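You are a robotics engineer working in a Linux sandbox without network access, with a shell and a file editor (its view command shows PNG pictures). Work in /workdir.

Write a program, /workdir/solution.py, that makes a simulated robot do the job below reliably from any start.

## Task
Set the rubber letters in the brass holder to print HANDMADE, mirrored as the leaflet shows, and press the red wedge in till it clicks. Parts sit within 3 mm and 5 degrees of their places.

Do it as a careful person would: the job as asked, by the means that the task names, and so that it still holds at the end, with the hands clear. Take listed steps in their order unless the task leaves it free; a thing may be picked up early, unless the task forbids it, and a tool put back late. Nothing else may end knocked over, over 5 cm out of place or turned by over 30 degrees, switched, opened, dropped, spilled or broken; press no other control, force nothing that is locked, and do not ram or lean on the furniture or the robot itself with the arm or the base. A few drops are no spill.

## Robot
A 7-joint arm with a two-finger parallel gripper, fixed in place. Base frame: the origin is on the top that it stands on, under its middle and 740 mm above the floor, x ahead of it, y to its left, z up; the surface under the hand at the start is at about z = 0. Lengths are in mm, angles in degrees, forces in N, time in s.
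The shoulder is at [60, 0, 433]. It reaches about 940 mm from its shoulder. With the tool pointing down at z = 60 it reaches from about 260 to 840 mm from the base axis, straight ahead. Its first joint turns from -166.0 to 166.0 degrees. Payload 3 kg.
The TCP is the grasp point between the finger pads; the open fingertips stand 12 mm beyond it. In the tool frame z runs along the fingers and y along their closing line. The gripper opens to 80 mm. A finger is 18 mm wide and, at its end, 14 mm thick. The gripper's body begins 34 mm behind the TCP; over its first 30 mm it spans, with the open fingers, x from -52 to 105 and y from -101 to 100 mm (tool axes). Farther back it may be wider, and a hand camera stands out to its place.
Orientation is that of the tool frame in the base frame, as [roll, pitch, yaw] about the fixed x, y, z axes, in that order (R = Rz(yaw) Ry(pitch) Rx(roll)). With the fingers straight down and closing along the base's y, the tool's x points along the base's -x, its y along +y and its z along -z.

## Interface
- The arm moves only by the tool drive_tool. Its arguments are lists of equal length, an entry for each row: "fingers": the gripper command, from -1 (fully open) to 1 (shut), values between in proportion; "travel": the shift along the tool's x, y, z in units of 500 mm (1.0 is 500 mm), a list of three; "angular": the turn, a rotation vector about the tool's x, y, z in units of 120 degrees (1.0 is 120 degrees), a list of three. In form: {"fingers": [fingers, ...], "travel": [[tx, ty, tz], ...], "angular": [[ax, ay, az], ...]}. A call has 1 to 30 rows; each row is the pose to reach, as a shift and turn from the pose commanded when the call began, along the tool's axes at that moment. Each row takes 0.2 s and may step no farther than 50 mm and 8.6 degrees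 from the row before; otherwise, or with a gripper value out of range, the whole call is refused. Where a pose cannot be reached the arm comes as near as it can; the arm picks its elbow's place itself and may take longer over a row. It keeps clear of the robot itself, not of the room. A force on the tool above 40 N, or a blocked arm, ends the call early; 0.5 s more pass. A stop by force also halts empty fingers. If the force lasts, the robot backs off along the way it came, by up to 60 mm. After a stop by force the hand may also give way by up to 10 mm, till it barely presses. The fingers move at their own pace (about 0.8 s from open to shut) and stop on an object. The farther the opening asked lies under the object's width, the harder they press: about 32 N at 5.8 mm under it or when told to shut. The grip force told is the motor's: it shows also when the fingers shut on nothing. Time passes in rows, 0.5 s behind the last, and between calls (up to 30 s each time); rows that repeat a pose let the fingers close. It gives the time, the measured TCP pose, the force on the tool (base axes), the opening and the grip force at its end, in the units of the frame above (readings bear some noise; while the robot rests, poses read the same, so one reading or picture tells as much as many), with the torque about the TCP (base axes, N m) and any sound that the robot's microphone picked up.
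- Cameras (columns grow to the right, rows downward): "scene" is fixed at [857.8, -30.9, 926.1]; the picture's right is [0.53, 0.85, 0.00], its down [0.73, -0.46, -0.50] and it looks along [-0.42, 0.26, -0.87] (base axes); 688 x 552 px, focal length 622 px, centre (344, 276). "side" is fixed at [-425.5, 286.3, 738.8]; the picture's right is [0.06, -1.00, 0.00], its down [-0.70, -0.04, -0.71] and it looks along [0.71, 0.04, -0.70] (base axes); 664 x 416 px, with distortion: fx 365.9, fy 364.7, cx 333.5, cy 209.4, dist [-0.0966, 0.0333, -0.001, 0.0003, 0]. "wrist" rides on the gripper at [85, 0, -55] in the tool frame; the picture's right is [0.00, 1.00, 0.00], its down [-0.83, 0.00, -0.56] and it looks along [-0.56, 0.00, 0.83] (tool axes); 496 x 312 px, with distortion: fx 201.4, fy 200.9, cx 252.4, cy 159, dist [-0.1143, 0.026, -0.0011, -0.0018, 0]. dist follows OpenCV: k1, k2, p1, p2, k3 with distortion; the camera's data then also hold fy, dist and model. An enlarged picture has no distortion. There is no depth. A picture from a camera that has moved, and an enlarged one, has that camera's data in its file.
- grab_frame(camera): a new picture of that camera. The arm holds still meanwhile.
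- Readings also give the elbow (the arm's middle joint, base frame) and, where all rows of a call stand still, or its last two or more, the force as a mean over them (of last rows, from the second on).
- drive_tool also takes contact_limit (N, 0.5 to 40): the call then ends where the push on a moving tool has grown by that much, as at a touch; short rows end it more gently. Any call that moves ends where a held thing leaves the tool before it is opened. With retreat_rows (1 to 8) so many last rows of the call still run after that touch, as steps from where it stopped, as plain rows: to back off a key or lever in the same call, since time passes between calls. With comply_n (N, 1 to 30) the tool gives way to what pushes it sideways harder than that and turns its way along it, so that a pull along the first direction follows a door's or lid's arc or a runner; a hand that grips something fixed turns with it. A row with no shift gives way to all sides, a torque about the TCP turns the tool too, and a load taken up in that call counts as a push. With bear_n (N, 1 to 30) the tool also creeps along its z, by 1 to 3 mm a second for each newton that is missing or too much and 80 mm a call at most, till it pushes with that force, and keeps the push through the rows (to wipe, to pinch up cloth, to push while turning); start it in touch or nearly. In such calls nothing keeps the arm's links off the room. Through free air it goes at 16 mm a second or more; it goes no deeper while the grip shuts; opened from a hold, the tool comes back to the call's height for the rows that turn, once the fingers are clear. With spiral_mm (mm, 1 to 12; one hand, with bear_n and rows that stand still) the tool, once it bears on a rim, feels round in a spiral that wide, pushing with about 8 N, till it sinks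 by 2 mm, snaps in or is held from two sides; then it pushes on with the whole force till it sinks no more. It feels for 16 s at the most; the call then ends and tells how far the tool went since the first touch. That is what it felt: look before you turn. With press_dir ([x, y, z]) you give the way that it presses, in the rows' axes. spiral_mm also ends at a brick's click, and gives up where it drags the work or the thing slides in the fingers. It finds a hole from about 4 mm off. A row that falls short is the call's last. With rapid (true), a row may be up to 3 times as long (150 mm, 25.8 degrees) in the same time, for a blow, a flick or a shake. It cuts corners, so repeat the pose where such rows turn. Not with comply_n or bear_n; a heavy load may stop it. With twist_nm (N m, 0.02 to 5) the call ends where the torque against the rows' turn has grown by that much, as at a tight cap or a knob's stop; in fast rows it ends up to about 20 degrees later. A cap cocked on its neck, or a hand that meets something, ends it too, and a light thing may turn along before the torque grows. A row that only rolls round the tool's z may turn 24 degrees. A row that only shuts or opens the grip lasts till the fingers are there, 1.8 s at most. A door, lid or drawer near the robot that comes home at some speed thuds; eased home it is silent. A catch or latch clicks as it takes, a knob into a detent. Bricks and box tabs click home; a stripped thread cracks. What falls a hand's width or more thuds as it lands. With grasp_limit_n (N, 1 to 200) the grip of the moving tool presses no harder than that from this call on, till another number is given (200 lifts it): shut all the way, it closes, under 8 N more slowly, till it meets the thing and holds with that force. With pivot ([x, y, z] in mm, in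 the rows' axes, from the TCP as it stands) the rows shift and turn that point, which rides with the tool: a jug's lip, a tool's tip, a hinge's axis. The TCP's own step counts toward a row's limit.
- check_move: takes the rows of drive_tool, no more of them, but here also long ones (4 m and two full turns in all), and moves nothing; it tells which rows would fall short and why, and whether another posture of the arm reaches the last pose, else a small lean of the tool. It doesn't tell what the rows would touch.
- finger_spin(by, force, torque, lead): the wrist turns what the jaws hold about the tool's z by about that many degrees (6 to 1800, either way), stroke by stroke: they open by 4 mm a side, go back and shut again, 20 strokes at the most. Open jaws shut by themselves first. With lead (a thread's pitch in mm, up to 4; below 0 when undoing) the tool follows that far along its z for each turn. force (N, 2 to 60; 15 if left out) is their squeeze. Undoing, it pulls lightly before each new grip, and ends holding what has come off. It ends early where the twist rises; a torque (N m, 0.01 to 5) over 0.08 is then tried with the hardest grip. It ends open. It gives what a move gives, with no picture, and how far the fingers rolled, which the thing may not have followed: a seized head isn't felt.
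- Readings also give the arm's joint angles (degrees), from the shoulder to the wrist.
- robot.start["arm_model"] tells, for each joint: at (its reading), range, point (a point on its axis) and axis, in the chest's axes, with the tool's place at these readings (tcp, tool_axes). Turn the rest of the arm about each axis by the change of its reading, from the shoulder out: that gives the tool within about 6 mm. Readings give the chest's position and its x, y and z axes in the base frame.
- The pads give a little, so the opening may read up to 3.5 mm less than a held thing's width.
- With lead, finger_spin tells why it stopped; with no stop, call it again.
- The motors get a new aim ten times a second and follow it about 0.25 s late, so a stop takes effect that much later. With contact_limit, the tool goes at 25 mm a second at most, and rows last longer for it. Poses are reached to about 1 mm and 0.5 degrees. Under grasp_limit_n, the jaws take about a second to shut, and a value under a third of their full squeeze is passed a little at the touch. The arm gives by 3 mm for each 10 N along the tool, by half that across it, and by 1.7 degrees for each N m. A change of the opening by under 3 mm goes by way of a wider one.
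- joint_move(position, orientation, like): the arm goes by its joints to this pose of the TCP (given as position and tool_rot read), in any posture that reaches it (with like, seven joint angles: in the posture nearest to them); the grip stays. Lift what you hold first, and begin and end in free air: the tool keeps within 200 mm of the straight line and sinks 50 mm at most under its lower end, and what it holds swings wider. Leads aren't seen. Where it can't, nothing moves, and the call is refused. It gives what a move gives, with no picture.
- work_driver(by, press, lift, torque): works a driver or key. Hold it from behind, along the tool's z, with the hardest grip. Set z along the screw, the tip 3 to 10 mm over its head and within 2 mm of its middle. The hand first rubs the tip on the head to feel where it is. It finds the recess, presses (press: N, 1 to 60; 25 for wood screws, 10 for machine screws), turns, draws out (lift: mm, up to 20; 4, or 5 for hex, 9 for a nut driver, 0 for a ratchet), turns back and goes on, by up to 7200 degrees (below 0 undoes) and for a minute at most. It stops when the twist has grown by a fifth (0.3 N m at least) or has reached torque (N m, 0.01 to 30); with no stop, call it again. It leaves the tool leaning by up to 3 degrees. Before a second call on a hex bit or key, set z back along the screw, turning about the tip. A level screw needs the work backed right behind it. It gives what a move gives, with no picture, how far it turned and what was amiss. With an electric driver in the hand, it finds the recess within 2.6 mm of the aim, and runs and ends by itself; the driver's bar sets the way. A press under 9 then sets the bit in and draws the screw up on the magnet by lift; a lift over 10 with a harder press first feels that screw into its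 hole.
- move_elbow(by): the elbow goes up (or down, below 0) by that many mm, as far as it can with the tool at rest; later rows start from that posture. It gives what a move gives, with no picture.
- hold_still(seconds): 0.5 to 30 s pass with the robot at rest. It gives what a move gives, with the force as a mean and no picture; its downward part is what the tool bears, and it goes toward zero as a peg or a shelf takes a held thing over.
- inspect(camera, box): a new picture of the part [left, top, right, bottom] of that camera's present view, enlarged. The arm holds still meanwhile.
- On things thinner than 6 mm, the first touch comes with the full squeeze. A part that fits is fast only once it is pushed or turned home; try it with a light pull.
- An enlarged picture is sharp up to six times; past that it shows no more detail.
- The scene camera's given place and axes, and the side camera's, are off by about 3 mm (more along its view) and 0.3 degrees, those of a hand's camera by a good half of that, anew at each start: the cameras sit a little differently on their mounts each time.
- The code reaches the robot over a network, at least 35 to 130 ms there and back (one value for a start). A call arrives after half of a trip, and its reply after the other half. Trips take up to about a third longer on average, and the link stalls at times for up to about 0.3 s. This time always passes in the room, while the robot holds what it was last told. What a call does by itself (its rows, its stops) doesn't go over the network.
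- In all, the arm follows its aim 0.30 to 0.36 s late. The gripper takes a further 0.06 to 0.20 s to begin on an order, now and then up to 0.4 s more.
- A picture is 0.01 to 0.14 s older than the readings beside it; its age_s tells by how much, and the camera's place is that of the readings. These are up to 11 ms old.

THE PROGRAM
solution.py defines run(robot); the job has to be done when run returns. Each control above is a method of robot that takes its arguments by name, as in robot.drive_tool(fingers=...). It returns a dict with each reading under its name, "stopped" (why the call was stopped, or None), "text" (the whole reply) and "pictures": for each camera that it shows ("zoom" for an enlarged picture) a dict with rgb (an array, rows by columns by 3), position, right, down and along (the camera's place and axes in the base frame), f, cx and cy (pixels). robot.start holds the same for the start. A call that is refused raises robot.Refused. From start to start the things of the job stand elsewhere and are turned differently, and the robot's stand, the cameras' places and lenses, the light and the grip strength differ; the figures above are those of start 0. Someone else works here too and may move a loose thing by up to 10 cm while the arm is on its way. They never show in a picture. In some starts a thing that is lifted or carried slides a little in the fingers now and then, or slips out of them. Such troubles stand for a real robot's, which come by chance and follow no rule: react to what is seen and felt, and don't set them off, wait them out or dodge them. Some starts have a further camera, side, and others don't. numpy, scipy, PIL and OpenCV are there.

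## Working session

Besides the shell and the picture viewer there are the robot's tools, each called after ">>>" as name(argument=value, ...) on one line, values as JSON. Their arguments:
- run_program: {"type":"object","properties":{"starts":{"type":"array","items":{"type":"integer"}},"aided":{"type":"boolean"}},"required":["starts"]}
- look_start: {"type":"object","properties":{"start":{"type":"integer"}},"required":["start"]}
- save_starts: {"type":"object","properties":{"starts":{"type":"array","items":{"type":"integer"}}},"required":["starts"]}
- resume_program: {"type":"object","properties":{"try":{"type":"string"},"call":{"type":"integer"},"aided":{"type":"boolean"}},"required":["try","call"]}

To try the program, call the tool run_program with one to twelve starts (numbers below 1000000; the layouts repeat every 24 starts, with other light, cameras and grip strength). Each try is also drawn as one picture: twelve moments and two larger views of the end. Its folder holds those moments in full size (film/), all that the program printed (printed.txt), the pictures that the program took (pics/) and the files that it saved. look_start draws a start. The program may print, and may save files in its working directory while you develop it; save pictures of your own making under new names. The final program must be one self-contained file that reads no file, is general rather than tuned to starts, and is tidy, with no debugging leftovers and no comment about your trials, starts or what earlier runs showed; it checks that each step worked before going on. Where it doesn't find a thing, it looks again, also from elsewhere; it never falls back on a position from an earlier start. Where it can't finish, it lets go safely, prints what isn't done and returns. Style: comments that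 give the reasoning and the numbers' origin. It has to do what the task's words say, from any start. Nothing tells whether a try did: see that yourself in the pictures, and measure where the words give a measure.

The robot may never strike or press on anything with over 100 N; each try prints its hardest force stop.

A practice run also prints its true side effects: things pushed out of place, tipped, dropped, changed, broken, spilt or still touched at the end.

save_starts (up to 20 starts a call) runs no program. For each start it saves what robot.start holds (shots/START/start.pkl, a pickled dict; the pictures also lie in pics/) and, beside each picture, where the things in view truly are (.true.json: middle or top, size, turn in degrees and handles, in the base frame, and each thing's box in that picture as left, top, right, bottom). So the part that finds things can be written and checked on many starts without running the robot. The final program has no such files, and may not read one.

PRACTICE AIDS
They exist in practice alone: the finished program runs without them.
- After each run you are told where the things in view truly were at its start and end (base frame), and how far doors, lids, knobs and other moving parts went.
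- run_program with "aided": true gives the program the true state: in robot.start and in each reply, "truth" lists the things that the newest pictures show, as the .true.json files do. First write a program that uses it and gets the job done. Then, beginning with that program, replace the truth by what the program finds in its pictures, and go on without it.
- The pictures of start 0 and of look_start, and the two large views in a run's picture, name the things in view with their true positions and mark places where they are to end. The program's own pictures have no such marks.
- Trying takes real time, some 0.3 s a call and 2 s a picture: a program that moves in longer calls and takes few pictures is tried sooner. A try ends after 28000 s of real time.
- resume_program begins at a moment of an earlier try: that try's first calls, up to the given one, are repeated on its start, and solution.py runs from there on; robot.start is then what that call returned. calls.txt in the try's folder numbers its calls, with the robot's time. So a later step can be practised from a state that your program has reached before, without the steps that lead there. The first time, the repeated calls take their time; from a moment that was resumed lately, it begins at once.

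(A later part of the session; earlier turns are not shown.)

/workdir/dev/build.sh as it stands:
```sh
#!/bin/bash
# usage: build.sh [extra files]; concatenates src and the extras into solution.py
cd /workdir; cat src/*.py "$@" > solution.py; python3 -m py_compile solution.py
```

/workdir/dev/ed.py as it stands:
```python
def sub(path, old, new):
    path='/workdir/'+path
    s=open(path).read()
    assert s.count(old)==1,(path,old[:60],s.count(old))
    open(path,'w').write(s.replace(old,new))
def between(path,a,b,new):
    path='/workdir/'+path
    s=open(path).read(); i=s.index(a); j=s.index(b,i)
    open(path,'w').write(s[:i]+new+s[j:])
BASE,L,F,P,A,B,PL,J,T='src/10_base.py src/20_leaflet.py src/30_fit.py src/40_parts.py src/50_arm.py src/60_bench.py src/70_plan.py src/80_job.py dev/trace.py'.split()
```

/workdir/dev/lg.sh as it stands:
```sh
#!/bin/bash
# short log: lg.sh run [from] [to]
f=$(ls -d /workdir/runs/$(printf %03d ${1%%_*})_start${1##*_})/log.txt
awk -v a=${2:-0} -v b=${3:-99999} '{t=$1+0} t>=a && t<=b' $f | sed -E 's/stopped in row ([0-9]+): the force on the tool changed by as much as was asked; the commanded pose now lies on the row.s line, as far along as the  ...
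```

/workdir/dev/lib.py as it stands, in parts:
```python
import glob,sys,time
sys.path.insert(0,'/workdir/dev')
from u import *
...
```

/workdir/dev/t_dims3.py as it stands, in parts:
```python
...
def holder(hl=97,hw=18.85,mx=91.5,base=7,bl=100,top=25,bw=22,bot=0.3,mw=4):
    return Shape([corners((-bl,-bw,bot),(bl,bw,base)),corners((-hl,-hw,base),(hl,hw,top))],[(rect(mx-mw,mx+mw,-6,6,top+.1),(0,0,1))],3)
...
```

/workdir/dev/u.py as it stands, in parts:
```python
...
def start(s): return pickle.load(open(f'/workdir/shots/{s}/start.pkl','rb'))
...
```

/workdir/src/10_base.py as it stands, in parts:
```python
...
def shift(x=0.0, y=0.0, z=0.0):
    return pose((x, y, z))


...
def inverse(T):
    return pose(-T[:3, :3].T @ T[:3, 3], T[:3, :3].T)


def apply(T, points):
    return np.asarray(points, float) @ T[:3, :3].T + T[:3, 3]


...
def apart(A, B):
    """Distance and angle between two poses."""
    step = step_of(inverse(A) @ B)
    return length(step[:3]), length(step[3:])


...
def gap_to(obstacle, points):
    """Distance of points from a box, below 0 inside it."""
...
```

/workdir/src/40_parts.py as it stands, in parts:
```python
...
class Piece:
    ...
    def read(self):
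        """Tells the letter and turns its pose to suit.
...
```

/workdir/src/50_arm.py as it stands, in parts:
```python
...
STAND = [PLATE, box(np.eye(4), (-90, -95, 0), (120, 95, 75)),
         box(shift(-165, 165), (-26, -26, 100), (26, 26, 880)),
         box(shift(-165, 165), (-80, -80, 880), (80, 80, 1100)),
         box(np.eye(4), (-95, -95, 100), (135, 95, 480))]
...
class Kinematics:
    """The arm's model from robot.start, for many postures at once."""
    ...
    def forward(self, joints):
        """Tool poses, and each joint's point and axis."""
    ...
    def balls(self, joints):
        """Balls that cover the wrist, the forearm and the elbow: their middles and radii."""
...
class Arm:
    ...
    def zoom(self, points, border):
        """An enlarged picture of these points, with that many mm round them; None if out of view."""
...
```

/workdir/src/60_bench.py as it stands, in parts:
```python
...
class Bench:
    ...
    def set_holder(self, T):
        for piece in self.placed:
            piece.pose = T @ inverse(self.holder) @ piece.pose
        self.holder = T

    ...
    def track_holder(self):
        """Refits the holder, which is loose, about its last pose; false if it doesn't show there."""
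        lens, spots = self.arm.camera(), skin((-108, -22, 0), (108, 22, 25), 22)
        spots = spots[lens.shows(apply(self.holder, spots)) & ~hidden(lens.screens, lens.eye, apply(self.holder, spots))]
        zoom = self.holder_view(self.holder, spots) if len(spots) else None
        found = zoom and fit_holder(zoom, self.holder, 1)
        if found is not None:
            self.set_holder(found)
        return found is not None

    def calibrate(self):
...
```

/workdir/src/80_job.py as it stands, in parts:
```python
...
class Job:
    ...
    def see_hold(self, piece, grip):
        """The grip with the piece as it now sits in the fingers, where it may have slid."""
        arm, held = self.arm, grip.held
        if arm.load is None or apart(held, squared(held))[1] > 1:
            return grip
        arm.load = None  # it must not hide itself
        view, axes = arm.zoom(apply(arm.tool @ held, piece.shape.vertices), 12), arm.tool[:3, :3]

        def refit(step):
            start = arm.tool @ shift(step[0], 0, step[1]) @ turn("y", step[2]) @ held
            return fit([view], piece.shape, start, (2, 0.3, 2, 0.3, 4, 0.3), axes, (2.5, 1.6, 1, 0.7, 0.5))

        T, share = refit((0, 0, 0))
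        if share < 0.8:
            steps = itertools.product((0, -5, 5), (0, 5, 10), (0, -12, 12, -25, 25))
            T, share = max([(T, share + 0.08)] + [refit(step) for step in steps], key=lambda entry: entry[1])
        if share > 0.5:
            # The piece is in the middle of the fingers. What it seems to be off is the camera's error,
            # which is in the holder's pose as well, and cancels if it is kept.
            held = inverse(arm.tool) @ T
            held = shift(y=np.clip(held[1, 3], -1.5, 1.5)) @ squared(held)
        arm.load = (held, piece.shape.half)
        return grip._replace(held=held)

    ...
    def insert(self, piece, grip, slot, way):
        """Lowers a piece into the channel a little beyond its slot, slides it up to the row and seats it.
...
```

```bash
cd /workdir && cat > /tmp/e.py <<'E'
import sys; sys.path.insert(0,'/workdir/dev')
from ed import *
sub(B,'''        if found is not None:
            self.set_holder(found)
        return found is not None
''','''        if found is None:
            return False
        # An end's steps show as parallel edges 3 to 4 mm apart, and from that end one may pass for
        # another. So such a view tells nothing new of a slide along the holder that is under 5 mm.
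        eye, slide = apply(inverse(found), zoom.eye), apply(inverse(found), self.holder[:3, 3])[0]
        self.set_holder(found @ shift(slide) if abs(eye[0]) > abs(eye[1]) and abs(slide) < 5 else found)
        return True
''')
sub(J,'''        T, share = refit((0, 0, 0))
        if share < 0.8:
            steps = itertools.product((0, -5, 5), (0, 5, 10), (0, -12, 12, -25, 25))
            T, share = max([(T, share + 0.08)] + [refit(step) for step in steps], key=lambda entry: entry[1])
''','''        def merit(found):
            """Seen end on, a piece fits about as well turned; but it slides and turns only a little."""
            distance, angle = apart(arm.tool @ held, found[0])
            return found[1] - 0.006 * distance - 0.012 * angle

        T, share = refit((0, 0, 0))
        if share < 0.82:
            steps = itertools.product((0, -2.5, 2.5, -5, 5), (0, 3, 7), (0, -10, 10))
            T, share = max(map(refit, steps), key=merit)
''')
E
python3 /tmp/e.py; export SKIP='^ ?[0-9.]+ (study|bring|see_hold|place|grip|advance|confirm|seated|look|examine|find_holder|fit |check_row|track_holder -> True|insert ->)'; W=190 dev/lg.sh 18_23 100 330 | head -50; echo; W=190 dev/lg.sh 18_10 180 225;  W=230 SKIP=xxx dev/lg.sh 18_13 100 900 | grep -A7 "take_stock (" | head -60
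```

```text
 113.5 POSTURE DIFFERS [ 37.3 3.1 -7.8 157.2 -41.5 19.4 108.7] [ 29. 3. 0.3 157.2 -42. 19.6 109. ]
 113.5 search -> False 
 113.5 search ([429. 172.4 0. ], .)
 117.7 clear_doubt ([832.3 70.4 15. ])
 174.2 search -> True 
 174.2 take (<E [-38.7 247.7 18.1] up[0.0, 0.0, 1.0] n1 0.54 0.30 0.46>, Grip(w27 [ -3.5 2. 11. 161.1 -43.2 43.2] K J[ 29. 56. 61. 150. -63. 62. 51.]))
 183.1 TRAVEL FAILED [ 29.2 55.6 61. 150.1 -63.3 62.3 50.6] [108.3 -5.9 -2.4 159.6 -9. 27.4 -65.9]
 183.1 take (<E [-38.7 247.7 18.1] up[0.0, 0.0, 1.0] n1 0.54 0.30 0.46>, Grip(w28 [ 0 0. 15. 157.2 -65.1 27.7] K J[ 22. 52. 61. 157. -73. 50. 67.]))
 191.6 TRAVEL FAILED [ 21.5 52.2 61.1 157.1 -73.1 49.9 66.9] [108.3 -5.9 -2.4 159.6 -9. 27.4 -65.9]
 191.6 take (<E [-38.7 247.7 18.1] up[0.0, 0.0, 1.0] n1 0.54 0.30 0.46>, Grip(w27 [ -5.2 3. 11. 39. 145.5 -10.4] K J[ 29. 56. 61. 150. -63. 63. -129.]))
 206.8 ARM gap 35 call [ 38. 28. 60. 161. -39. 40. -100.] [-48.0, 223.5, 130.7]
 208.6 ARM gap 40 call [ 12. 48. 87. 155. -46. 72. -136.] [-40.2, 253.3, 211.1]
 210.2 ARM gap 19 call [ 30. 56. 61. 150. -63. 62. -130.] [-40.1, 253.7, 101.0]
 210.2 spot_holder (view, [354.4 52. 0 ]) -> False [ 354.4 52. 0 0 0. -147.4]
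 215.9 ARM gap 20 call [ 30. 55. 61. 150. -63. 62. -129.] [-40.6, 252.9, 100.9]
 215.9 see -> True #44 <E [-39.7 247.9 18.2] up[0.0, 0.0, 1.0] n2 0.52 0.31 0.49> truth ter e err [-0.7 -0.1 0.2]
 220.0 ARM gap 28 call [ 34. 60. 53. 147. -70. 58. -128.] [-41.6, 253.2, 58.6]
 220.0 see -> False #45 <E [-39.7 247.9 18.2] up[0.0, 0.0, 1.0] n2 0.52 0.31 0.49> truth ter e err [-36.7 -73.1 0.2]
 222.6 ARM gap 29 call [ 34. 60. 53. 146. -70. 58. -128.] [-40.9, 254.1, 56.9]
 225.1 ARM gap 22 call [ 29. 55. 61. 150. -64. 61. -130.] [-41.5, 253.3, 101.2]
 225.1 take_stock ()
 225.1 search ([-39.7 247.9 0. ], ., 130)
 225.1 clear_doubt ([-39.7 247.9 18.2])
 228.6 ARM gap 15 call [ 23. 34. 56. 165. -100. 20. -185.] [-49.1, 247.6, 132.0]
 228.6 search -> True 
 228.6 take (<E [ -3.6 321.5 18.1] up[0.0, 0.0, 1.0] n1 0.64 0.31 0.35>, Grip(w20 [ 0 0 15. 0. 170. 0.] J[ 21. 51. 62. 152. -84. 52. -154.]))
 233.6 ARM gap 15 call [ 23. 34. 56. 165. -100. 20. -185.] [-49.1, 247.7, 131.8]
 234.7 ARM gap 15 call [ 23. 34. 56. 165. -100. 20. -185.] [-49.1, 247.7, 131.8]
 236.4 ARM gap 45 call [ 22. 50. 62. 152. -83. 51. -154.] [-2.7, 322.2, 105.2]
 237.7 ARM gap 45 call [ 22. 50. 62. 152. -84. 51. -154.] [-3.6, 322.2, 105.1]
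 237.7 see -> True #49 <E [ -3.7 320.9 18.1] up[0.0, 0.0, 1.0] n2 0.67 0.32 0.39> truth ter e err [-0.7 -0.1 0.1]
 241.7 ARM gap 34 call [ 28. 55. 53. 148. -92. 50. -149.] [-2.6, 320.8, 60.0]
 241.7 see -> True #50 <E [ -3.7 320.7 18.2] up[0.0, 0.0, 1.0] n3 0.66 0.32 0.40> truth ter e err [-0.7 -0.3 0.2]
 244.1 ARM gap 36 call [ 28. 55. 53. 148. -93. 49. -149.] [-2.7, 320.7, 61.2]
 247.8 ARM gap 40 call [ 31. 59. 49. 145. -97. 49. -147.] [-3.7, 320.9, 34.2]
 248.9 ARM gap 40 call [ 31. 59. 49. 145. -97. 49. -147.] [-3.7, 320.9, 34.2]
 250.1 ARM gap 40 call [ 31. 59. 49. 145. -97. 49. -147.] [-3.7, 320.9, 34.2]
 251.9 ARM gap 35 call [ 28. 55. 53. 148. -92. 49. -149.] [-3.5, 321.6, 62.5]
 254.4 ARM gap 45 call [ 22. 49. 62. 152. -85. 49. -153.] [-3.7, 320.8, 106.0]
 254.4 take -> Grip(w20 [ -0.4 0 16. 0 170. 0 ] J[ 21. 51. 62. 152. -84. 52. -154.]) 
 257.3 ARM gap 57 call [ 13. 42. 74. 156. -74. 50. -159.] [-4.3, 320.6, 155.9]
 266.8 insert (<E [ -3.7 320.7 18.2] up[0.0, 0.0, 1.0] n3 0.66 0.32 0.40>, Grip(w20 [ -1.2 0.5 15.3 0 170.1 0 ] J[ 21. 51. 62. 152. -84. 52. -154.]), [-78.5 0. 27. 0. 0. 0. ], (([ 0. 0 28.],
 281.8 STOP touch r5 [422.1, 94.8, 50.4] [-0.4, -0.7, 0.5] 19.1 []
 285.4 STOP touch r10 [421.8, 94.5, 43.3] [-0.7, 0.5, -0.3] 19.1 []
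 291.6 take (<D [510.7 133. 18.1] up[0.0, 0.0, 1.0] n1 0.74 0.13 0.34>, Grip(w20 [ 4. 0. 13. 180. 0. 0.] J[ 16. 29. 0. 140. 0. 12. -39.]))
 302.9 see -> True #56 <D [510.9 132. 18.2] up[0.0, 0.0, 1.0] n2 0.75 0.13 0.37> truth ter d err [-0.1 1. 0.2]
 306.9 see -> True #57 <D [510.9 131.9 18.2] up[0.0, 0.0, 1.0] n3 0.74 0.13 0.36> truth ter d err [-0.1 0.9 0.2]
 319.4 take -> Grip(w20 [ 3.7 0 13.7 180. 0 0.2] J[ 16. 29. 0. 140. 0. 12. -39.]) 

 180.9 take (<D [242.4 201.4 18. ] up[0.0, 0.0, 1.0] n1 0.59 0.07 0.18>, Grip(w20 [ 2. 0 19. 0. 150. 0.] J[-37. 39. 37. 168. -50. -1. -78.]))
 192.8 see -> True #45 <A [300.4 215.2 18.1] up[0.0, 0.0, 1.0] n2 0.56 0.51 0.56> truth ter a err [-0.6 0.2 0.1]
 192.8 see -> True #46 <A [186.8 177.8 18. ] up[0.0, 0.0, 1.0] n2 0.57 0.49 0.57> truth ter a err [-1.2 -0.2 0. ]
 197.2 see -> True #47 <D [243.1 201.9 18.1] up[0.0, 0.0, 1.0] n2 0.57 0.07 0.18> truth ter d err [-0.9 0.9 0.1]
 201.4 see -> True #48 <D [243.2 202.1 18.1] up[0.0, 0.0, 1.0] n3 0.57 0.07 0.18> truth ter d err [-0.8 1.1 0.1]
 207.3 ARM gap -4 call [ -7. 50. 16. 160. -45. -18. -78.] [241.5, 204.3, 36.2]
 208.5 ARM gap -2 call [ -8. 50. 17. 160. -46. -17. -78.] [241.7, 204.2, 36.2]
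 209.6 ARM gap -2 call [ -8. 50. 17. 160. -46. -17. -78.] [241.7, 204.3, 36.2]
 214.1 take -> Grip(w20 [ 2.4 0. 18.1 0. 149.9 0 ] J[-37. 39. 37. 168. -50. -1. -78.]) 
 315.1 take_stock ()
 315.1 search ([481.7 257.4 0. ], ., 130)
 315.1 search -> True 
 315.1 study (<A [397.8 194.3 18. ] up[0.0, 0.0, 1.0] n1 0.67 0.62 0.67>)
 315.1 grip -> Grip(w20 [ 2. 0. 13. 0. 180. 0.] J[ 30. 24. 0 154. 0 3. -55.]) 
 315.1 take (<A [397.8 194.3 18. ] up[0.0, 0.0, 1.0] n1 0.67 0.62 0.67>, Grip(w20 [ 2. 0. 13. 0. 180. 0.] J[ 30. 24. 0 154. 0 3. -55.]))
 322.1 look -> view loose DTHSMANw?RO doubts ()
 323.4 see -> True #59 <A [397.6 193.4 18.2] up[0.0, 0.0, 1.0] n2 0.69 0.63 0.69> truth ter a err [1.6 0.4 0.2]
--
 372.4 take_stock ()
 372.4 search ([481.7 257.4 0. ], ., 130)
 372.4 search -> True 
 372.4 confirm (<A? [556.4 325.7 27.4] up[0.0, 0.0, 1.0] n0 0.69 0.60 0.69>)
 372.4 seated (2)
 372.4 fit seated #[64] [-0.5 -0.3 0 0.2 0 -0.1] 0.78 ()
 372.4 seated -> <A [558.1 325.3 27. ] up[0.0, 0.0, 1.0] n1 0.54 0.47 0.54> 
 372.4 confirm -> True 
--
 565.5 take_stock ()
 565.5 search ([481.7 257.4 0. ], ., 130)
 565.5 search -> True 
 565.5 study (<None? [754.1 396.4 10.1] up[1.0, 0.0, 0.0] n3 0.18 0.08 0.18>)
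 568.6 see -> True #88 <None? [754. 396.3 10.1] up[1.0, 0.0, 0.0] n4 0.18 0.08 0.18> truth ter a err [ 1. -1.7 0.1]
 576.4 see -> True #89 <A [754.1 397.9 10.1] up[-1.0, 0.0, 0.0] n5 0.44 0.26 0.56> truth ter a err [ 1.1 -0.1 0.1]
 576.4 grip -> Grip(w20 [ -11. 0 2. -90. 0. -155.9] J[21. 71. 9. 60. 29. 39. 94.]) 
 576.4 take (<A [754.1 397.9 10.1] up[-1.0, 0.0, 0.0] n5 0.44 0.26 0.56>, Grip(w20 [ -11. 0 2. -90. 0. -155.9] J[21. 71. 9. 60. 29. 39. 94.]))
--
 627.0 take_stock ()
 627.0 search ([481.7 257.4 0. ], ., 130)
 627.0 study (<None? [677.8 169.9 10. ] up[-1.0, 0.0, 0.0] n1 0.01 0.00 0.01>)
 634.2 see -> True #96 <A [677.7 169.8 10. ] up[-1.0, 0.0, 0.0] n2 0.73 0.70 0.73> truth ter a err [ 0.7 -0.2 0. ]
 634.2 search -> True 
 634.2 study (<A [677.7 169.8 10. ] up[-1.0, 0.0, 0.0] n2 0.73 0.70 0.73>)
 634.2 grip -> Grip(w20 [ -9. 0 12. 155.9 0 90. ] J[ 19. 48. -3. 121. 2. -18. 4.]) 
 634.2 take (<A [677.7 169.8 10. ] up[-1.0, 0.0, 0.0] n2 0.73 0.70 0.73>, Grip(w20 [ -9. 0 12. 155.9 0 90. ] J[ 19. 48. -3. 121. 2. -18. 4.]))
```

```bash
cd /workdir && cat > /tmp/a.py <<'E'
exec(open('/workdir/dev/lib.py').read())
st=pickle.load(open('/workdir/shots/10/start.pkl','rb'))
K=Kinematics(st)
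for q in ([-37,39,37,168,-50,-1,-78],[-7,50,16,160,-45,-18,-78]):
    m,r=K.balls(np.array([q],float)); print(K.forward(q)[0][0][:3,3])
    print(np.c_[m[0],r,np.array([gap_to(o,m[0])-r for o in STAND]).T].round(0))
E
OMP_NUM_THREADS=1 python3 /tmp/a.py; ls runs/018_start10/film
```

```text
[245.97 188.82 107.35]
[[ 291.  128.  237.   52.  145.  186.  378.  693.  108.]
 [ 306.  108.  280.   52.  186.  225.  394.  664.  120.]
 [ 320.   90.  319.   52.  225.  263.  409.  640.  133.]
 [ 254.   36.  273.   62.  139.  177.  344.  635.   57.]
 [ 205.   79.  310.   65.  151.  185.  284.  574.    5.]
 [ 239.   35.  416.   52.  276.  310.  340.  516.   52.]
 [ 316.  -44.  468.   63.  340.  376.  428.  526.  118.]
 [ 335.  -68.  520.   63.  395.  431.  454.  511.  141.]
 [ 352.  -89.  568.   63.  446.  482.  479.  502.  171.]
 [ 284. -157.  618.   70.  465.  501.  446.  443.  143.]
 [ 295.  -65.  656.   70.  504.  537.  409.  396.  168.]]
[236.75 203.75  35.27]
[[281. 145. 166.  52.  95. 139. 368. 750. 102.]
 [295. 125. 209.  52. 130. 171. 382. 719. 111.]
 [308. 107. 249.  52. 165. 204. 396. 692. 122.]
 [242.  54. 203.  62.  76. 115. 329. 691.  45.]
 [193.  97. 239.  65.  80. 115. 270. 634.  -7.]
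 [249.  81. 344.  52. 211. 247. 341. 579.  62.]
 [344.  25. 396.  63. 291. 329. 434. 587. 146.]
 [374.  16. 447.  63. 350. 388. 465. 572. 176.]
 [401.   7. 494.  63. 404. 442. 493. 562. 204.]
 [357. -62. 565.  70. 438. 474. 465. 492. 167.]
 [351.  36. 586.  70. 455. 491. 431. 458. 170.]]
00_0s.png
01_42s.png
02_81s.png
03_106s.png
04_144s.png
05_202s.png
06_259s.png
07_360s.png
08_445s.png
09_552s.png
10_755s.png
11_811s.png
```

```bash
cd /workdir && dev/build.sh dev/trace.py
```

```text
(no output)
```

>>> run_program(starts=[36,39,16,17,42,20,21,22,27,24,26,30], aided=true)

```text
start 36: the program ran to its end; ended at 824 s after 492 calls; force stops 0; side effects: none; picture: runs/020_start36/film.png
truly, at the start (base frame, mm): brass letter holder middle [343.0, 347.0, 13.0], turned -180.0 degrees; rubber letter e middle [-29.0, 442.0, 18.0], turned 135.0 degrees; rubber letter d middle [451.0, 275.0, 18.0], turned 176.0 degrees; rubber letter a middle [582.0, 524.0, 18.0], turned 153.0 degrees; rubber letter m middle [698.0, 507.0, 18.0], turned -159.0 degrees; rubber letter d middle [147.0, 416.0, 18.0], turned -114.0 degrees; rubber letter n middle [512.0, 187.0, 18.0], turned 157.0 degrees; rubber letter a middle [247.0, 434.0, 18.0], turned -115.0 degrees; rubber letter h middle [258.0, 226.0, 18.0], turned -171.0 degrees; red wedge middle [689.0, 406.0, 6.0], turned 108.0 degrees; word stamp leaflet middle [324.0, 564.0, 133.0], turned 0.0 degrees; second letter board middle [617.0, 305.0, 9.0], turned 0.0 degrees; rubber letter r middle [677.0, 340.0, 24.0], turned 0.0 degrees; rubber letter o middle [677.0, 270.0, 24.0], turned 0.0 degrees; rubber letter t middle [51.0, 328.0, 24.0], turned -6.0 degrees
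truly, at the end (base frame, mm): brass letter holder middle [343.0, 347.0, 13.0], turned -180.0 degrees; rubber letter e middle [421.0, 348.0, 27.0], turned -180.0 degrees; rubber letter d middle [401.0, 348.0, 27.0], turned -180.0 degrees; rubber letter a middle [302.0, 348.0, 27.0], turned -180.0 degrees; rubber letter m middle [362.0, 348.0, 27.0], turned -180.0 degrees; rubber letter d middle [342.0, 348.0, 27.0], turned -180.0 degrees; rubber letter n middle [322.0, 347.0, 27.0], turned -180.0 degrees; rubber letter a middle [381.0, 348.0, 27.0], turned -180.0 degrees; rubber letter h middle [282.0, 346.0, 27.0], turned -180.0 degrees; red wedge middle [263.0, 347.0, 31.0], turned -179.0 degrees; word stamp leaflet middle [324.0, 564.0, 133.0], turned 0.0 degrees; second letter board middle [617.0, 305.0, 9.0], turned 0.0 degrees; rubber letter t middle [51.0, 328.0, 24.0], turned -6.0 degrees; rubber letter s middle [45.0, 259.0, 24.0], turned -6.0 degrees; first letter board middle [48.0, 294.0, 6.0], turned -6.0 degrees; rubber letter r middle [677.0, 340.0, 24.0], turned 0.0 degrees
HANDMADE is set, and the wedge has clicked in.
pictures 139 real 1429 cpu 202 drops [array([-27.6, 442.1,  66.4])]

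start 39: the program ran to its end; ended at 845 s after 485 calls; force stops 0; side effects: none; picture: runs/020_start39/film.png
truly, at the start (base frame, mm): brass letter holder middle [355.0, 162.0, 13.0], turned -142.0 degrees; rubber letter e middle [98.0, 250.0, 24.0], turned -106.0 degrees; rubber letter d middle [822.0, 127.0, 18.0], turned 63.0 degrees; rubber letter a middle [500.0, 349.0, 18.0], turned 54.0 degrees; rubber letter m middle [776.0, 379.0, 18.0], turned -173.0 degrees; rubber letter d middle [216.0, 137.0, 18.0], turned 145.0 degrees; rubber letter n middle [562.0, 368.0, 18.0], turned 137.0 degrees; rubber letter a middle [226.0, 373.0, 18.0], turned 118.0 degrees; rubber letter h middle [162.0, 352.0, 18.0], turned 107.0 degrees; red wedge middle [774.0, 185.0, 28.0], turned -33.0 degrees; second letter board middle [667.0, 255.0, 9.0], turned 0.0 degrees; rubber letter o middle [727.0, 220.0, 24.0], turned 0.0 degrees; rubber letter r middle [727.0, 290.0, 24.0], turned 0.0 degrees; word stamp leaflet middle [370.0, 518.0, 133.0], turned 3.0 degrees
truly, at the end (base frame, mm): brass letter holder middle [355.0, 163.0, 13.0], turned -143.0 degrees; rubber letter e middle [417.0, 210.0, 27.0], turned -143.0 degrees; rubber letter d middle [354.0, 162.0, 27.0], turned -142.0 degrees; rubber letter a middle [386.0, 186.0, 27.0], turned -142.0 degrees; rubber letter m middle [370.0, 174.0, 27.0], turned -142.0 degrees; rubber letter d middle [402.0, 198.0, 27.0], turned -143.0 degrees; rubber letter n middle [338.0, 150.0, 27.0], turned -142.0 degrees; rubber letter a middle [322.0, 137.0, 27.0], turned -142.0 degrees; rubber letter h middle [306.0, 125.0, 27.0], turned -142.0 degrees; red wedge middle [292.0, 114.0, 31.0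], turned -142.0 degrees; word stamp leaflet middle [370.0, 518.0, 133.0], turned 3.0 degrees; rubber letter s middle [102.0, 215.0, 24.0], turned 0.0 degrees; rubber letter t middle [102.0, 285.0, 24.0], turned 0.0 degrees; first letter board middle [102.0, 250.0, 6.0], turned 0.0 degrees; second letter board middle [667.0, 255.0, 9.0], turned 0.0 degrees; rubber letter o middle [727.0, 220.0, 24.0], turned 0.0 degrees
HANDMADE is set, and the wedge has clicked in.
pictures 140 real 1470 cpu 204 drops []

start 16: the program ran to its end; ended at 751 s after 448 calls; force stops 0; side effects: none; picture: runs/020_start16/film.png
truly, at the start (base frame, mm): brass letter holder middle [171.0, -324.0, 13.0], turned 50.0 degrees; rubber letter e middle [317.0, -238.0, 18.0], turned -6.0 degrees; rubber letter d middle [205.0, -684.0, 24.0], turned 14.0 degrees; rubber letter a middle [77.0, -455.0, 18.0], turned -103.0 degrees; rubber letter m middle [322.0, -472.0, 18.0], turned -63.0 degrees; rubber letter d middle [329.0, -278.0, 18.0], turned 47.0 degrees; rubber letter n middle [227.0, -450.0, 18.0], turned -168.0 degrees; rubber letter a middle [384.0, 48.0, 18.0], turned 137.0 degrees; rubber letter h middle [322.0, 1.0, 24.0], turned -139.0 degrees; red wedge middle [360.0, -426.0, 22.0], turned -74.0 degrees; second letter board middle [274.0, -666.0, 9.0], turned -87.0 degrees; rubber letter o middle [243.0, -728.0, 24.0], turned -87.0 degrees; rubber letter r middle [313.0, -724.0, 24.0], turned -87.0 degrees
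truly, at the end (base frame, mm): brass letter holder middle [171.0, -324.0, 13.0], turned 50.0 degrees; rubber letter e middle [121.0, -384.0, 27.0], turned 50.0 degrees; rubber letter d middle [172.0, -322.0, 27.0], turned 50.0 degrees; rubber letter a middle [146.0, -353.0, 27.0], turned 50.0 degrees; rubber letter m middle [159.0, -338.0, 27.0], turned 50.0 degrees; rubber letter d middle [134.0, -369.0, 27.0], turned 50.0 degrees; rubber letter n middle [184.0, -307.0, 27.0], turned 50.0 degrees; rubber letter a middle [197.0, -291.0, 27.0], turned 50.0 degrees; rubber letter h middle [210.0, -276.0, 27.0], turned 50.0 degrees; red wedge middle [222.0, -262.0, 31.0], turned 50.0 degrees; rubber letter s middle [220.0, -93.0, 24.0], turned -90.0 degrees; rubber letter t middle [290.0, -93.0, 24.0], turned -90.0 degrees; word stamp leaflet middle [520.0, -400.0, 133.0], turned -91.0 degrees; first letter board middle [255.0, -93.0, 6.0], turned -90.0 degrees; second letter board middle [274.0, -666.0, 9.0], turned -87.0 degrees; rubber letter o middle [243.0, -728.0, 24.0], turned -87.0 degrees
HANDMADE is set, and the wedge has clicked in.
pictures 124 real 1334 cpu 182 drops []

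start 17: the program ran to its end; ended at 713 s after 350 calls; force stops 0; side effects: none; picture: runs/020_start17/film.png
truly, at the start (base frame, mm): brass letter holder middle [243.0, 313.0, 13.0], turned -23.0 degrees; rubber letter e middle [271.0, 133.0, 18.0], turned 176.0 degrees; rubber letter d middle [776.0, 262.0, 18.0], turned -111.0 degrees; rubber letter a middle [618.0, 372.0, 18.0], turned 106.0 degrees; rubber letter m middle [457.0, 338.0, 10.0], turned 136.0 degrees; rubber letter d middle [200.0, 179.0, 18.0], turned -47.0 degrees; rubber letter n middle [553.0, 415.0, 18.0], turned 22.0 degrees; rubber letter a middle [335.0, 225.0, 18.0], turned 14.0 degrees; rubber letter h middle [8.0, 401.0, 18.0], turned 9.0 degrees; red wedge middle [407.0, 39.0, 22.0], turned -125.0 degrees; second letter board middle [570.0, 242.0, 9.0], turned -1.0 degrees; rubber letter r middle [631.0, 276.0, 24.0], turned -1.0 degrees; rubber letter o middle [630.0, 206.0, 24.0], turned -1.0 degrees; word stamp leaflet middle [299.0, 517.0, 133.0], turned 1.0 degrees
truly, at the end (base frame, mm): brass letter holder middle [243.0, 313.0, 13.0], turned -23.0 degrees; rubber letter e middle [171.0, 343.0, 27.0], turned -23.0 degrees; rubber letter d middle [776.0, 262.0, 18.0], turned -111.0 degrees; rubber letter a middle [618.0, 372.0, 18.0], turned 106.0 degrees; rubber letter m middle [411.0, 283.0, 10.0], turned 144.0 degrees; rubber letter d middle [189.0, 335.0, 27.0], turned -23.0 degrees; rubber letter n middle [553.0, 415.0, 18.0], turned 22.0 degrees; rubber letter a middle [208.0, 327.0, 27.0], turned -23.0 degrees; rubber letter h middle [8.0, 401.0, 18.0], turned 9.0 degrees; red wedge middle [407.0, 39.0, 22.0], turned -125.0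 degrees; word stamp leaflet middle [299.0, 517.0, 133.0], turned 1.0 degrees; rubber letter t middle [-1.0, 278.0, 24.0], turned -9.0 degrees; first letter board middle [-6.0, 243.0, 6.0], turned -9.0 degrees
Not finished: M could not be set. Not done: M, D, N, A, H, wedge.
pictures 92 real 1360 cpu 274 drops []

start 42: the program ran to its end; ended at 883 s after 559 calls; force stops 0; side effects: none; picture: runs/020_start42/film.png
truly, at the start (base frame, mm): brass letter holder middle [248.0, 379.0, 13.0], turned -15.0 degrees; rubber letter e middle [229.0, 572.0, 18.0], turned -55.0 degrees; rubber letter d middle [414.0, 71.0, 18.0], turned -37.0 degrees; rubber letter a middle [384.0, 206.0, 10.0], turned -71.0 degrees; rubber letter m middle [439.0, 23.0, 18.0], turned 77.0 degrees; rubber letter d middle [347.0, 458.0, 18.0], turned -58.0 degrees; rubber letter n middle [306.0, 555.0, 18.0], turned -47.0 degrees; rubber letter a middle [366.0, 660.0, 24.0], turned -115.0 degrees; rubber letter h middle [315.0, 658.0, 24.0], turned 102.0 degrees; red wedge middle [232.0, 275.0, 28.0], turned -180.0 degrees; rubber letter s middle [270.0, 757.0, 24.0], turned -90.0 degrees; second letter board middle [286.0, 182.0, 9.0], turned -87.0 degrees
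truly, at the end (base frame, mm): brass letter holder middle [248.0, 379.0, 13.0], turned -15.0 degrees; rubber letter e middle [173.0, 398.0, 27.0], turned -15.0 degrees; rubber letter d middle [250.0, 378.0, 27.0], turned -15.0 degrees; rubber letter a middle [211.0, 388.0, 27.0], turned -15.0 degrees; rubber letter m middle [231.0, 383.0, 27.0], turned -15.0 degrees; rubber letter d middle [192.0, 393.0, 27.0], turned -15.0 degrees; rubber letter n middle [270.0, 373.0, 27.0], turned -14.0 degrees; rubber letter a middle [289.0, 368.0, 27.0], turned -14.0 degrees; rubber letter h middle [309.0, 363.0, 27.0], turned -15.0 degrees; red wedge middle [326.0, 358.0, 31.0], turned -14.0 degrees; second letter board middle [286.0, 182.0, 9.0], turned -87.0 degrees; rubber letter o middle [254.0, 121.0, 24.0], turned -87.0 degrees; rubber letter r middle [324.0, 124.0, 24.0], turned -87.0 degrees; word stamp leaflet middle [569.0, 452.0, 133.0], turned -92.0 degrees
HANDMADE is set, and the wedge has clicked in.
pictures 148 real 1501 cpu 193 drops []

start 20: the program ran to its end; ended at 786 s after 465 calls; force stops 0; side effects: none; picture: runs/020_start20/film.png
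truly, at the start (base frame, mm): brass letter holder middle [154.0, -311.0, 13.0], turned -9.0 degrees; rubber letter e middle [370.0, 143.0, 18.0], turned 45.0 degrees; rubber letter d middle [205.0, -449.0, 18.0], turned -96.0 degrees; rubber letter a middle [167.0, -660.0, 18.0], turned -32.0 degrees; rubber letter m middle [175.0, -770.0, 18.0], turned 71.0 degrees; rubber letter d middle [331.0, 37.0, 24.0], turned -103.0 degrees; rubber letter n middle [343.0, -319.0, 18.0], turned -22.0 degrees; rubber letter a middle [361.0, -415.0, 18.0], turned 45.0 degrees; rubber letter h middle [236.0, 96.0, 18.0], turned 145.0 degrees; red wedge middle [511.0, -673.0, 22.0], turned 67.0 degrees; second letter board middle [305.0, -617.0, 9.0], turned -90.0 degrees; rubber letter o middle [270.0, -677.0, 24.0], turned -90.0 degrees; rubber letter r middle [340.0, -677.0, 24.0], turned -90.0 degrees; word stamp leaflet middle [565.0, -316.0, 133.0], turned -84.0 degrees
truly, at the end (base frame, mm): brass letter holder middle [154.0, -311.0, 13.0], turned -9.0 degrees; rubber letter e middle [77.0, -299.0, 27.0], turned -9.0 degrees; rubber letter d middle [96.0, -302.0, 27.0], turned -9.0 degrees; rubber letter a middle [195.0, -318.0, 27.0], turned -9.0 degrees; rubber letter m middle [136.0, -308.0, 27.0], turned -9.0 degrees; rubber letter d middle [156.0, -311.0, 27.0], turned -9.0 degrees; rubber letter n middle [175.0, -315.0, 27.0], turned -9.0 degrees; rubber letter a middle [116.0, -305.0, 27.0], turned -9.0 degrees; rubber letter h middle [215.0, -322.0, 27.0], turned -9.0 degrees; red wedge middle [233.0, -324.0, 31.0], turned -9.0 degrees; rubber letter s middle [277.0, -40.0, 24.0], turned -114.0 degrees; rubber letter t middle [341.0, -68.0, 24.0], turned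 -114.0 degrees; second letter board middle [305.0, -617.0, 9.0], turned -90.0 degrees; first letter board middle [309.0, -54.0, 6.0], turned -114.0 degrees; rubber letter o middle [270.0, -677.0, 24.0], turned -90.0 degrees
HANDMADE is set, and the wedge has clicked in.
pictures 133 real 1361 cpu 181 drops [array([329.9,  33.7,  65.1])]

start 21: the program ran to its end; ended at 881 s after 550 calls; force stops 0; side effects: none; picture: runs/020_start21/film.png
truly, at the start (base frame, mm): brass letter holder middle [259.0, 302.0, 13.0], turned 75.0 degrees; rubber letter e middle [363.0, 296.0, 18.0], turned 98.0 degrees; rubber letter d middle [525.0, 225.0, 24.0], turned 75.0 degrees; rubber letter a middle [527.0, 279.0, 24.0], turned -132.0 degrees; rubber letter m middle [846.0, 154.0, 18.0], turned -64.0 degrees; rubber letter d middle [228.0, 71.0, 18.0], turned 45.0 degrees; rubber letter n middle [423.0, 93.0, 18.0], turned 143.0 degrees; rubber letter a middle [445.0, 339.0, 18.0], turned -114.0 degrees; rubber letter h middle [136.0, 396.0, 18.0], turned 55.0 degrees; red wedge middle [705.0, 85.0, 22.0], turned 133.0 degrees; second letter board middle [647.0, 254.0, 9.0], turned 5.0 degrees; rubber letter o middle [710.0, 224.0, 24.0], turned 5.0 degrees; rubber letter r middle [703.0, 294.0, 24.0], turned 5.0 degrees
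truly, at the end (base frame, mm): brass letter holder middle [259.0, 301.0, 13.0], turned 75.0 degrees; rubber letter e middle [239.0, 226.0, 27.0], turned 75.0 degrees; rubber letter d middle [260.0, 303.0, 27.0], turned 75.0 degrees; rubber letter a middle [271.0, 342.0, 27.0], turned 75.0 degrees; rubber letter m middle [255.0, 284.0, 27.0], turned 75.0 degrees; rubber letter d middle [245.0, 245.0, 27.0], turned 75.0 degrees; rubber letter n middle [265.0, 323.0, 27.0], turned 75.0 degrees; rubber letter a middle [249.0, 265.0, 27.0], turned 75.0 degrees; rubber letter h middle [276.0, 361.0, 27.0], turned 75.0 degrees; red wedge middle [280.0, 379.0, 31.0], turned 75.0 degrees; word stamp leaflet middle [380.0, 525.0, 133.0], turned 0.0 degrees; rubber letter t middle [92.0, 301.0, 24.0], turned 0.0 degrees; rubber letter s middle [93.0, 231.0, 24.0], turned 0.0 degrees; first letter board middle [93.0, 266.0, 6.0], turned 0.0 degrees; second letter board middle [647.0, 254.0, 9.0], turned 5.0 degrees
Not finished: the wedge has locked a row that isn't right. Not done: M, D, N, A, H, wedge.
pictures 150 real 1511 cpu 194 drops []

start 22: the program ran to its end; ended at 717 s after 442 calls; force stops 0; side effects: none; picture: runs/020_start22/film.png
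truly, at the start (base frame, mm): brass letter holder middle [297.0, 426.0, 13.0], turned -62.0 degrees; rubber letter e middle [225.0, 372.0, 18.0], turned 115.0 degrees; rubber letter d middle [408.0, 606.0, 24.0], turned 129.0 degrees; rubber letter a middle [544.0, 686.0, 24.0], turned -120.0 degrees; rubber letter m middle [126.0, 470.0, 18.0], turned 36.0 degrees; rubber letter d middle [92.0, 387.0, 18.0], turned 120.0 degrees; rubber letter n middle [328.0, 710.0, 18.0], turned -151.0 degrees; rubber letter a middle [317.0, 290.0, 18.0], turned 6.0 degrees; rubber letter h middle [256.0, 314.0, 18.0], turned 31.0 degrees; red wedge middle [438.0, 497.0, 22.0], turned 118.0 degrees
truly, at the end (base frame, mm): brass letter holder middle [297.0, 426.0, 13.0], turned -62.0 degrees; rubber letter e middle [260.0, 495.0, 27.0], turned -62.0 degrees; rubber letter d middle [270.0, 478.0, 27.0], turned -62.0 degrees; rubber letter a middle [316.0, 389.0, 27.0], turned -62.0 degrees; rubber letter m middle [289.0, 442.0, 27.0], turned -62.0 degrees; rubber letter d middle [298.0, 424.0, 27.0], turned -62.0 degrees; rubber letter n middle [307.0, 407.0, 27.0], turned -62.0 degrees; rubber letter a middle [279.0, 460.0, 27.0], turned -62.0 degrees; rubber letter h middle [325.0, 371.0, 27.0], turned -62.0 degrees; red wedge middle [334.0, 354.0, 31.0], turned -62.0 degrees; word stamp leaflet middle [46.0, 639.0, 133.0], turned 46.0 degrees; second letter board middle [426.0, 636.0, 9.0], turned 45.0 degrees; rubber letter s middle [52.0, 221.0, 24.0], turned 45.0 degrees; rubber letter t middle [2.0, 271.0, 24.0], turned 45.0 degrees; first letter board middle [27.0, 246.0, 6.0], turned 45.0 degrees; rubber letter o middle [493.0, 654.0, 24.0], turned 45.0 degrees
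HANDMADE is set, and the wedge has clicked in.
pictures 126 real 1275 cpu 169 drops [array([406.1, 608.3,  64.9])]

start 27: the program ran to its end; ended at 1140 s after 755 calls; force stops 0; side effects: none; picture: runs/020_start27/film.png
truly, at the start (base frame, mm): brass letter holder middle [317.0, 115.0, 13.0], turned 90.0 degrees; rubber letter e middle [16.0, 227.0, 24.0], turned 92.0 degrees; rubber letter d middle [441.0, 114.0, 18.0], turned -132.0 degrees; rubber letter a middle [706.0, 461.0, 18.0], turned -90.0 degrees; rubber letter m middle [495.0, 224.0, 18.0], turned -26.0 degrees; rubber letter d middle [260.0, 346.0, 18.0], turned -100.0 degrees; rubber letter n middle [257.0, 232.0, 18.0], turned 36.0 degrees; rubber letter a middle [485.0, 329.0, 18.0], turned -152.0 degrees; rubber letter h middle [108.0, 487.0, 18.0], turned -150.0 degrees; red wedge middle [781.0, 347.0, 7.0], turned -168.0 degrees; rubber letter t middle [115.0, 292.0, 24.0], turned -3.0 degrees; word stamp leaflet middle [358.0, 519.0, 133.0], turned 2.0 degrees; rubber letter s middle [112.0, 222.0, 24.0], turned -3.0 degrees; first letter board middle [114.0, 257.0, 6.0], turned -3.0 degrees; album leaflet middle [380.0, 534.0, 743.0], turned 0.0 degrees
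truly, at the end (base frame, mm): brass letter holder middle [317.0, 115.0, 13.0], turned 90.0 degrees; rubber letter e middle [317.0, 37.0, 27.0], turned 90.0 degrees; rubber letter d middle [317.0, 57.0, 27.0], turned 90.0 degrees; rubber letter a middle [318.0, 157.0, 27.0], turned 90.0 degrees; rubber letter m middle [317.0, 97.0, 27.0], turned 90.0 degrees; rubber letter d middle [318.0, 117.0, 27.0], turned 90.0 degrees; rubber letter n middle [317.0, 137.0, 27.0], turned 90.0 degrees; rubber letter a middle [318.0, 77.0, 27.0], turned 90.0 degrees; rubber letter h middle [317.0, 178.0, 27.0], turned 90.0 degrees; red wedge middle [781.0, 347.0, 7.0], turned -168.0 degrees; rubber letter s middle [112.0, 222.0, 24.0], turned -3.0 degrees; first letter board middle [114.0, 257.0, 6.0], turned -3.0 degrees; rubber letter t middle [115.0, 292.0, 24.0], turned -3.0 degrees; second letter board middle [675.0, 234.0, 9.0], turned -3.0 degrees; word stamp leaflet middle [358.0, 519.0, 133.0], turned 2.0 degrees; rubber letter o middle [733.0, 196.0, 24.0], turned -3.0 degrees
Traceback (most recent call last):
  File "solution.py", line 2187, in run
    try: _run(robot)
         ~~~~^^^^^^^
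  File "solution.py", line 2088, in run
    job.work()
    ~~~~~~~~^^
  File "solution.py", line 2069, in work
    self.advance()
    ~~~~~~~~~~~~^^
  File "solution.py", line 2118, in g
    try: r=f(*a,**k)
           ~^^^^^^^^
  File "solution.py", line 2027, in advance
    bench.check_row()
    ~~~~~~~~~~~~~~~^^
  File "solution.py", line 2118, in g
    try: r=f(*a,**k)
           ~^^^^^^^^
  File "solution.py", line 1449, in check_row
    if not (self.seated(step) or self.look_at_holder((90, 0, 180), x) and self.seated(step)):
            ~~~~~~~~~~~^^^^^^
  File "solution.py", line 2118, in g
    try: r=f(*a,**k)
           ~^^^^^^^^
  File "solution.py", line 1431, in seated
    view = self.arm.zoom(T[:3, 3] + 10 * UP, 28)
  File "solution.py", line 1130, in zoom
    return self.view(self.robot.inspect(camera="wrist", box=edges)["pictures"]["zoom"])
           ~~~~~~~~~^^^^^^^^^^^^^^^^^^^^^^^^^^^^^^^^^^^^^^^^^^^^^^^^^^^^^^^^^^^^^^^^^^^
  File "solution.py", line 2162, in view
    if NPIC[0]>330: raise RuntimeError('picture cap')
                    ^^^^^^^^^^^^^^^^^^^^^^^^^^^^^^^^^
RuntimeError: picture cap

pictures 331 real 1931 cpu 304 drops []

start 24: the program ran to its end; ended at 1253 s after 732 calls; force stops 0; side effects: none; picture: runs/020_start24/film.png
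truly, at the start (base frame, mm): brass letter holder middle [247.0, 230.0, 13.0], turned -77.0 degrees; rubber letter e middle [20.0, 511.0, 18.0], turned 175.0 degrees; rubber letter d middle [359.0, 190.0, 18.0], turned -39.0 degrees; rubber letter a middle [438.0, 363.0, 18.0], turned -45.0 degrees; rubber letter m middle [781.0, 311.0, 18.0], turned 59.0 degrees; rubber letter d middle [-102.0, 318.0, 10.0], turned 9.0 degrees; rubber letter n middle [668.0, 431.0, 18.0], turned 127.0 degrees; rubber letter a middle [175.0, 226.0, 18.0], turned 64.0 degrees; rubber letter h middle [204.0, 402.0, 18.0], turned 35.0 degrees; red wedge middle [668.0, 219.0, 28.0], turned -61.0 degrees; rubber letter o middle [674.0, 259.0, 24.0], turned 0.0 degrees; second letter board middle [614.0, 294.0, 9.0], turned 0.0 degrees
truly, at the end (base frame, mm): brass letter holder middle [261.0, 230.0, 13.0], turned -78.0 degrees; rubber letter e middle [245.0, 306.0, 27.0], turned -78.0 degrees; rubber letter d middle [249.0, 286.0, 27.0], turned -78.0 degrees; rubber letter a middle [271.0, 189.0, 27.0], turned -78.0 degrees; rubber letter m middle [258.0, 247.0, 27.0], turned -78.0 degrees; rubber letter d middle [262.0, 228.0, 27.0], turned -78.0 degrees; rubber letter n middle [266.0, 208.0, 27.0], turned -78.0 degrees; rubber letter a middle [253.0, 267.0, 27.0], turned -78.0 degrees; rubber letter h middle [274.0, 169.0, 27.0], turned -78.0 degrees; red wedge middle [279.0, 151.0, 31.0], turned -78.0 degrees; rubber letter s middle [33.0, 282.0, 24.0], turned 11.0 degrees; word stamp leaflet middle [337.0, 565.0, 133.0], turned -2.0 degrees; rubber letter t middle [20.0, 351.0, 24.0], turned 11.0 degrees; first letter board middle [26.0, 316.0, 6.0], turned 11.0 degrees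; second letter board middle [614.0, 294.0, 9.0], turned 0.0 degrees
HANDMADE is set, and the wedge has clicked in.
pictures 175 real 1996 cpu 300 drops [array([401.3, 244.3, 113.2])]

start 26: the program ran to its end; ended at 1003 s after 573 calls; force stops 0; side effects: none; picture: runs/020_start26/film.png
truly, at the start (base frame, mm): brass letter holder middle [305.0, 199.0, 13.0], turned -99.0 degrees; rubber letter d middle [561.0, 40.0, 18.0], turned -151.0 degrees; rubber letter a middle [549.0, -243.0, 10.0], turned -53.0 degrees; rubber letter m middle [663.0, -193.0, 18.0], turned 99.0 degrees; rubber letter d middle [199.0, 416.0, 18.0], turned -8.0 degrees; rubber letter n middle [234.0, -116.0, 18.0], turned 115.0 degrees; rubber letter a middle [337.0, 45.0, 18.0], turned 94.0 degrees; rubber letter h middle [34.0, 438.0, 18.0], turned 119.0 degrees; red wedge middle [496.0, 27.0, 28.0], turned 166.0 degrees; word stamp leaflet middle [507.0, 307.0, 133.0], turned -48.0 degrees; second letter board middle [503.0, -76.0, 9.0], turned -46.0 degrees; rubber letter r middle [570.0, -96.0, 24.0], turned -46.0 degrees; rubber letter o middle [519.0, -144.0, 24.0], turned -46.0 degrees; rubber letter t middle [151.0, 338.0, 24.0], turned -53.0 degrees; first letter board middle [123.0, 317.0, 6.0], turned -53.0 degrees
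truly, at the end (base frame, mm): brass letter holder middle [305.0, 199.0, 13.0], turned -99.0 degrees; rubber letter e middle [316.0, 276.0, 27.0], turned -99.0 degrees; rubber letter d middle [304.0, 197.0, 27.0], turned -99.0 degrees; rubber letter a middle [299.0, 158.0, 27.0], turned -99.0 degrees; rubber letter m middle [308.0, 217.0, 27.0], turned -99.0 degrees; rubber letter d middle [314.0, 257.0, 27.0], turned -99.0 degrees; rubber letter n middle [302.0, 178.0, 27.0], turned -99.0 degrees; rubber letter a middle [311.0, 237.0, 27.0], turned -99.0 degrees; rubber letter h middle [295.0, 138.0, 27.0], turned -99.0 degrees; red wedge middle [293.0, 120.0, 31.0], turned -99.0 degrees; word stamp leaflet middle [507.0, 307.0, 133.0], turned -48.0 degrees; rubber letter t middle [151.0, 338.0, 24.0], turned -53.0 degrees; rubber letter s middle [95.0, 296.0, 24.0], turned -53.0 degrees; first letter board middle [123.0, 317.0, 6.0], turned -53.0 degrees
HANDMADE is set, and the wedge has clicked in.
pictures 141 real 1642 cpu 221 drops []

start 30: the program ran to its end; ended at 1047 s after 592 calls; force stops 0; side effects: none; picture: runs/020_start30/film.png
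truly, at the start (base frame, mm): brass letter holder middle [407.0, 225.0, 13.0], turned 101.0 degrees; rubber letter e middle [236.0, 393.0, 18.0], turned 47.0 degrees; rubber letter d middle [576.0, 178.0, 18.0], turned -9.0 degrees; rubber letter a middle [334.0, 411.0, 18.0], turned -141.0 degrees; rubber letter m middle [517.0, 179.0, 18.0], turned 72.0 degrees; rubber letter d middle [20.0, 415.0, 10.0], turned -4.0 degrees; rubber letter n middle [669.0, 405.0, 10.0], turned 96.0 degrees; rubber letter a middle [402.0, 390.0, 18.0], turned 77.0 degrees; rubber letter h middle [95.0, 384.0, 24.0], turned -17.0 degrees; red wedge middle [516.0, 103.0, 22.0], turned 55.0 degrees
truly, at the end (base frame, mm): brass letter holder middle [407.0, 225.0, 13.0], turned 101.0 degrees; rubber letter e middle [422.0, 148.0, 27.0], turned 101.0 degrees; rubber letter d middle [418.0, 168.0, 27.0], turned 101.0 degrees; rubber letter a middle [399.0, 266.0, 27.0], turned 101.0 degrees; rubber letter m middle [411.0, 207.0, 27.0], turned 101.0 degrees; rubber letter d middle [407.0, 227.0, 27.0], turned 101.0 degrees; rubber letter n middle [403.0, 246.0, 27.0], turned 101.0 degrees; rubber letter a middle [414.0, 187.0, 27.0], turned 101.0 degrees; rubber letter h middle [395.0, 285.0, 27.0], turned 101.0 degrees; red wedge middle [392.0, 304.0, 31.0], turned 101.0 degrees; second letter board middle [617.0, 305.0, 9.0], turned 0.0 degrees; rubber letter o middle [677.0, 270.0, 24.0], turned 0.0 degrees; rubber letter r middle [677.0, 340.0, 24.0], turned 0.0 degrees; word stamp leaflet middle [352.0, 585.0, 133.0], turned 1.0 degrees
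HANDMADE is set, and the wedge has clicked in.
pictures 163 real 1661 cpu 230 drops []
```

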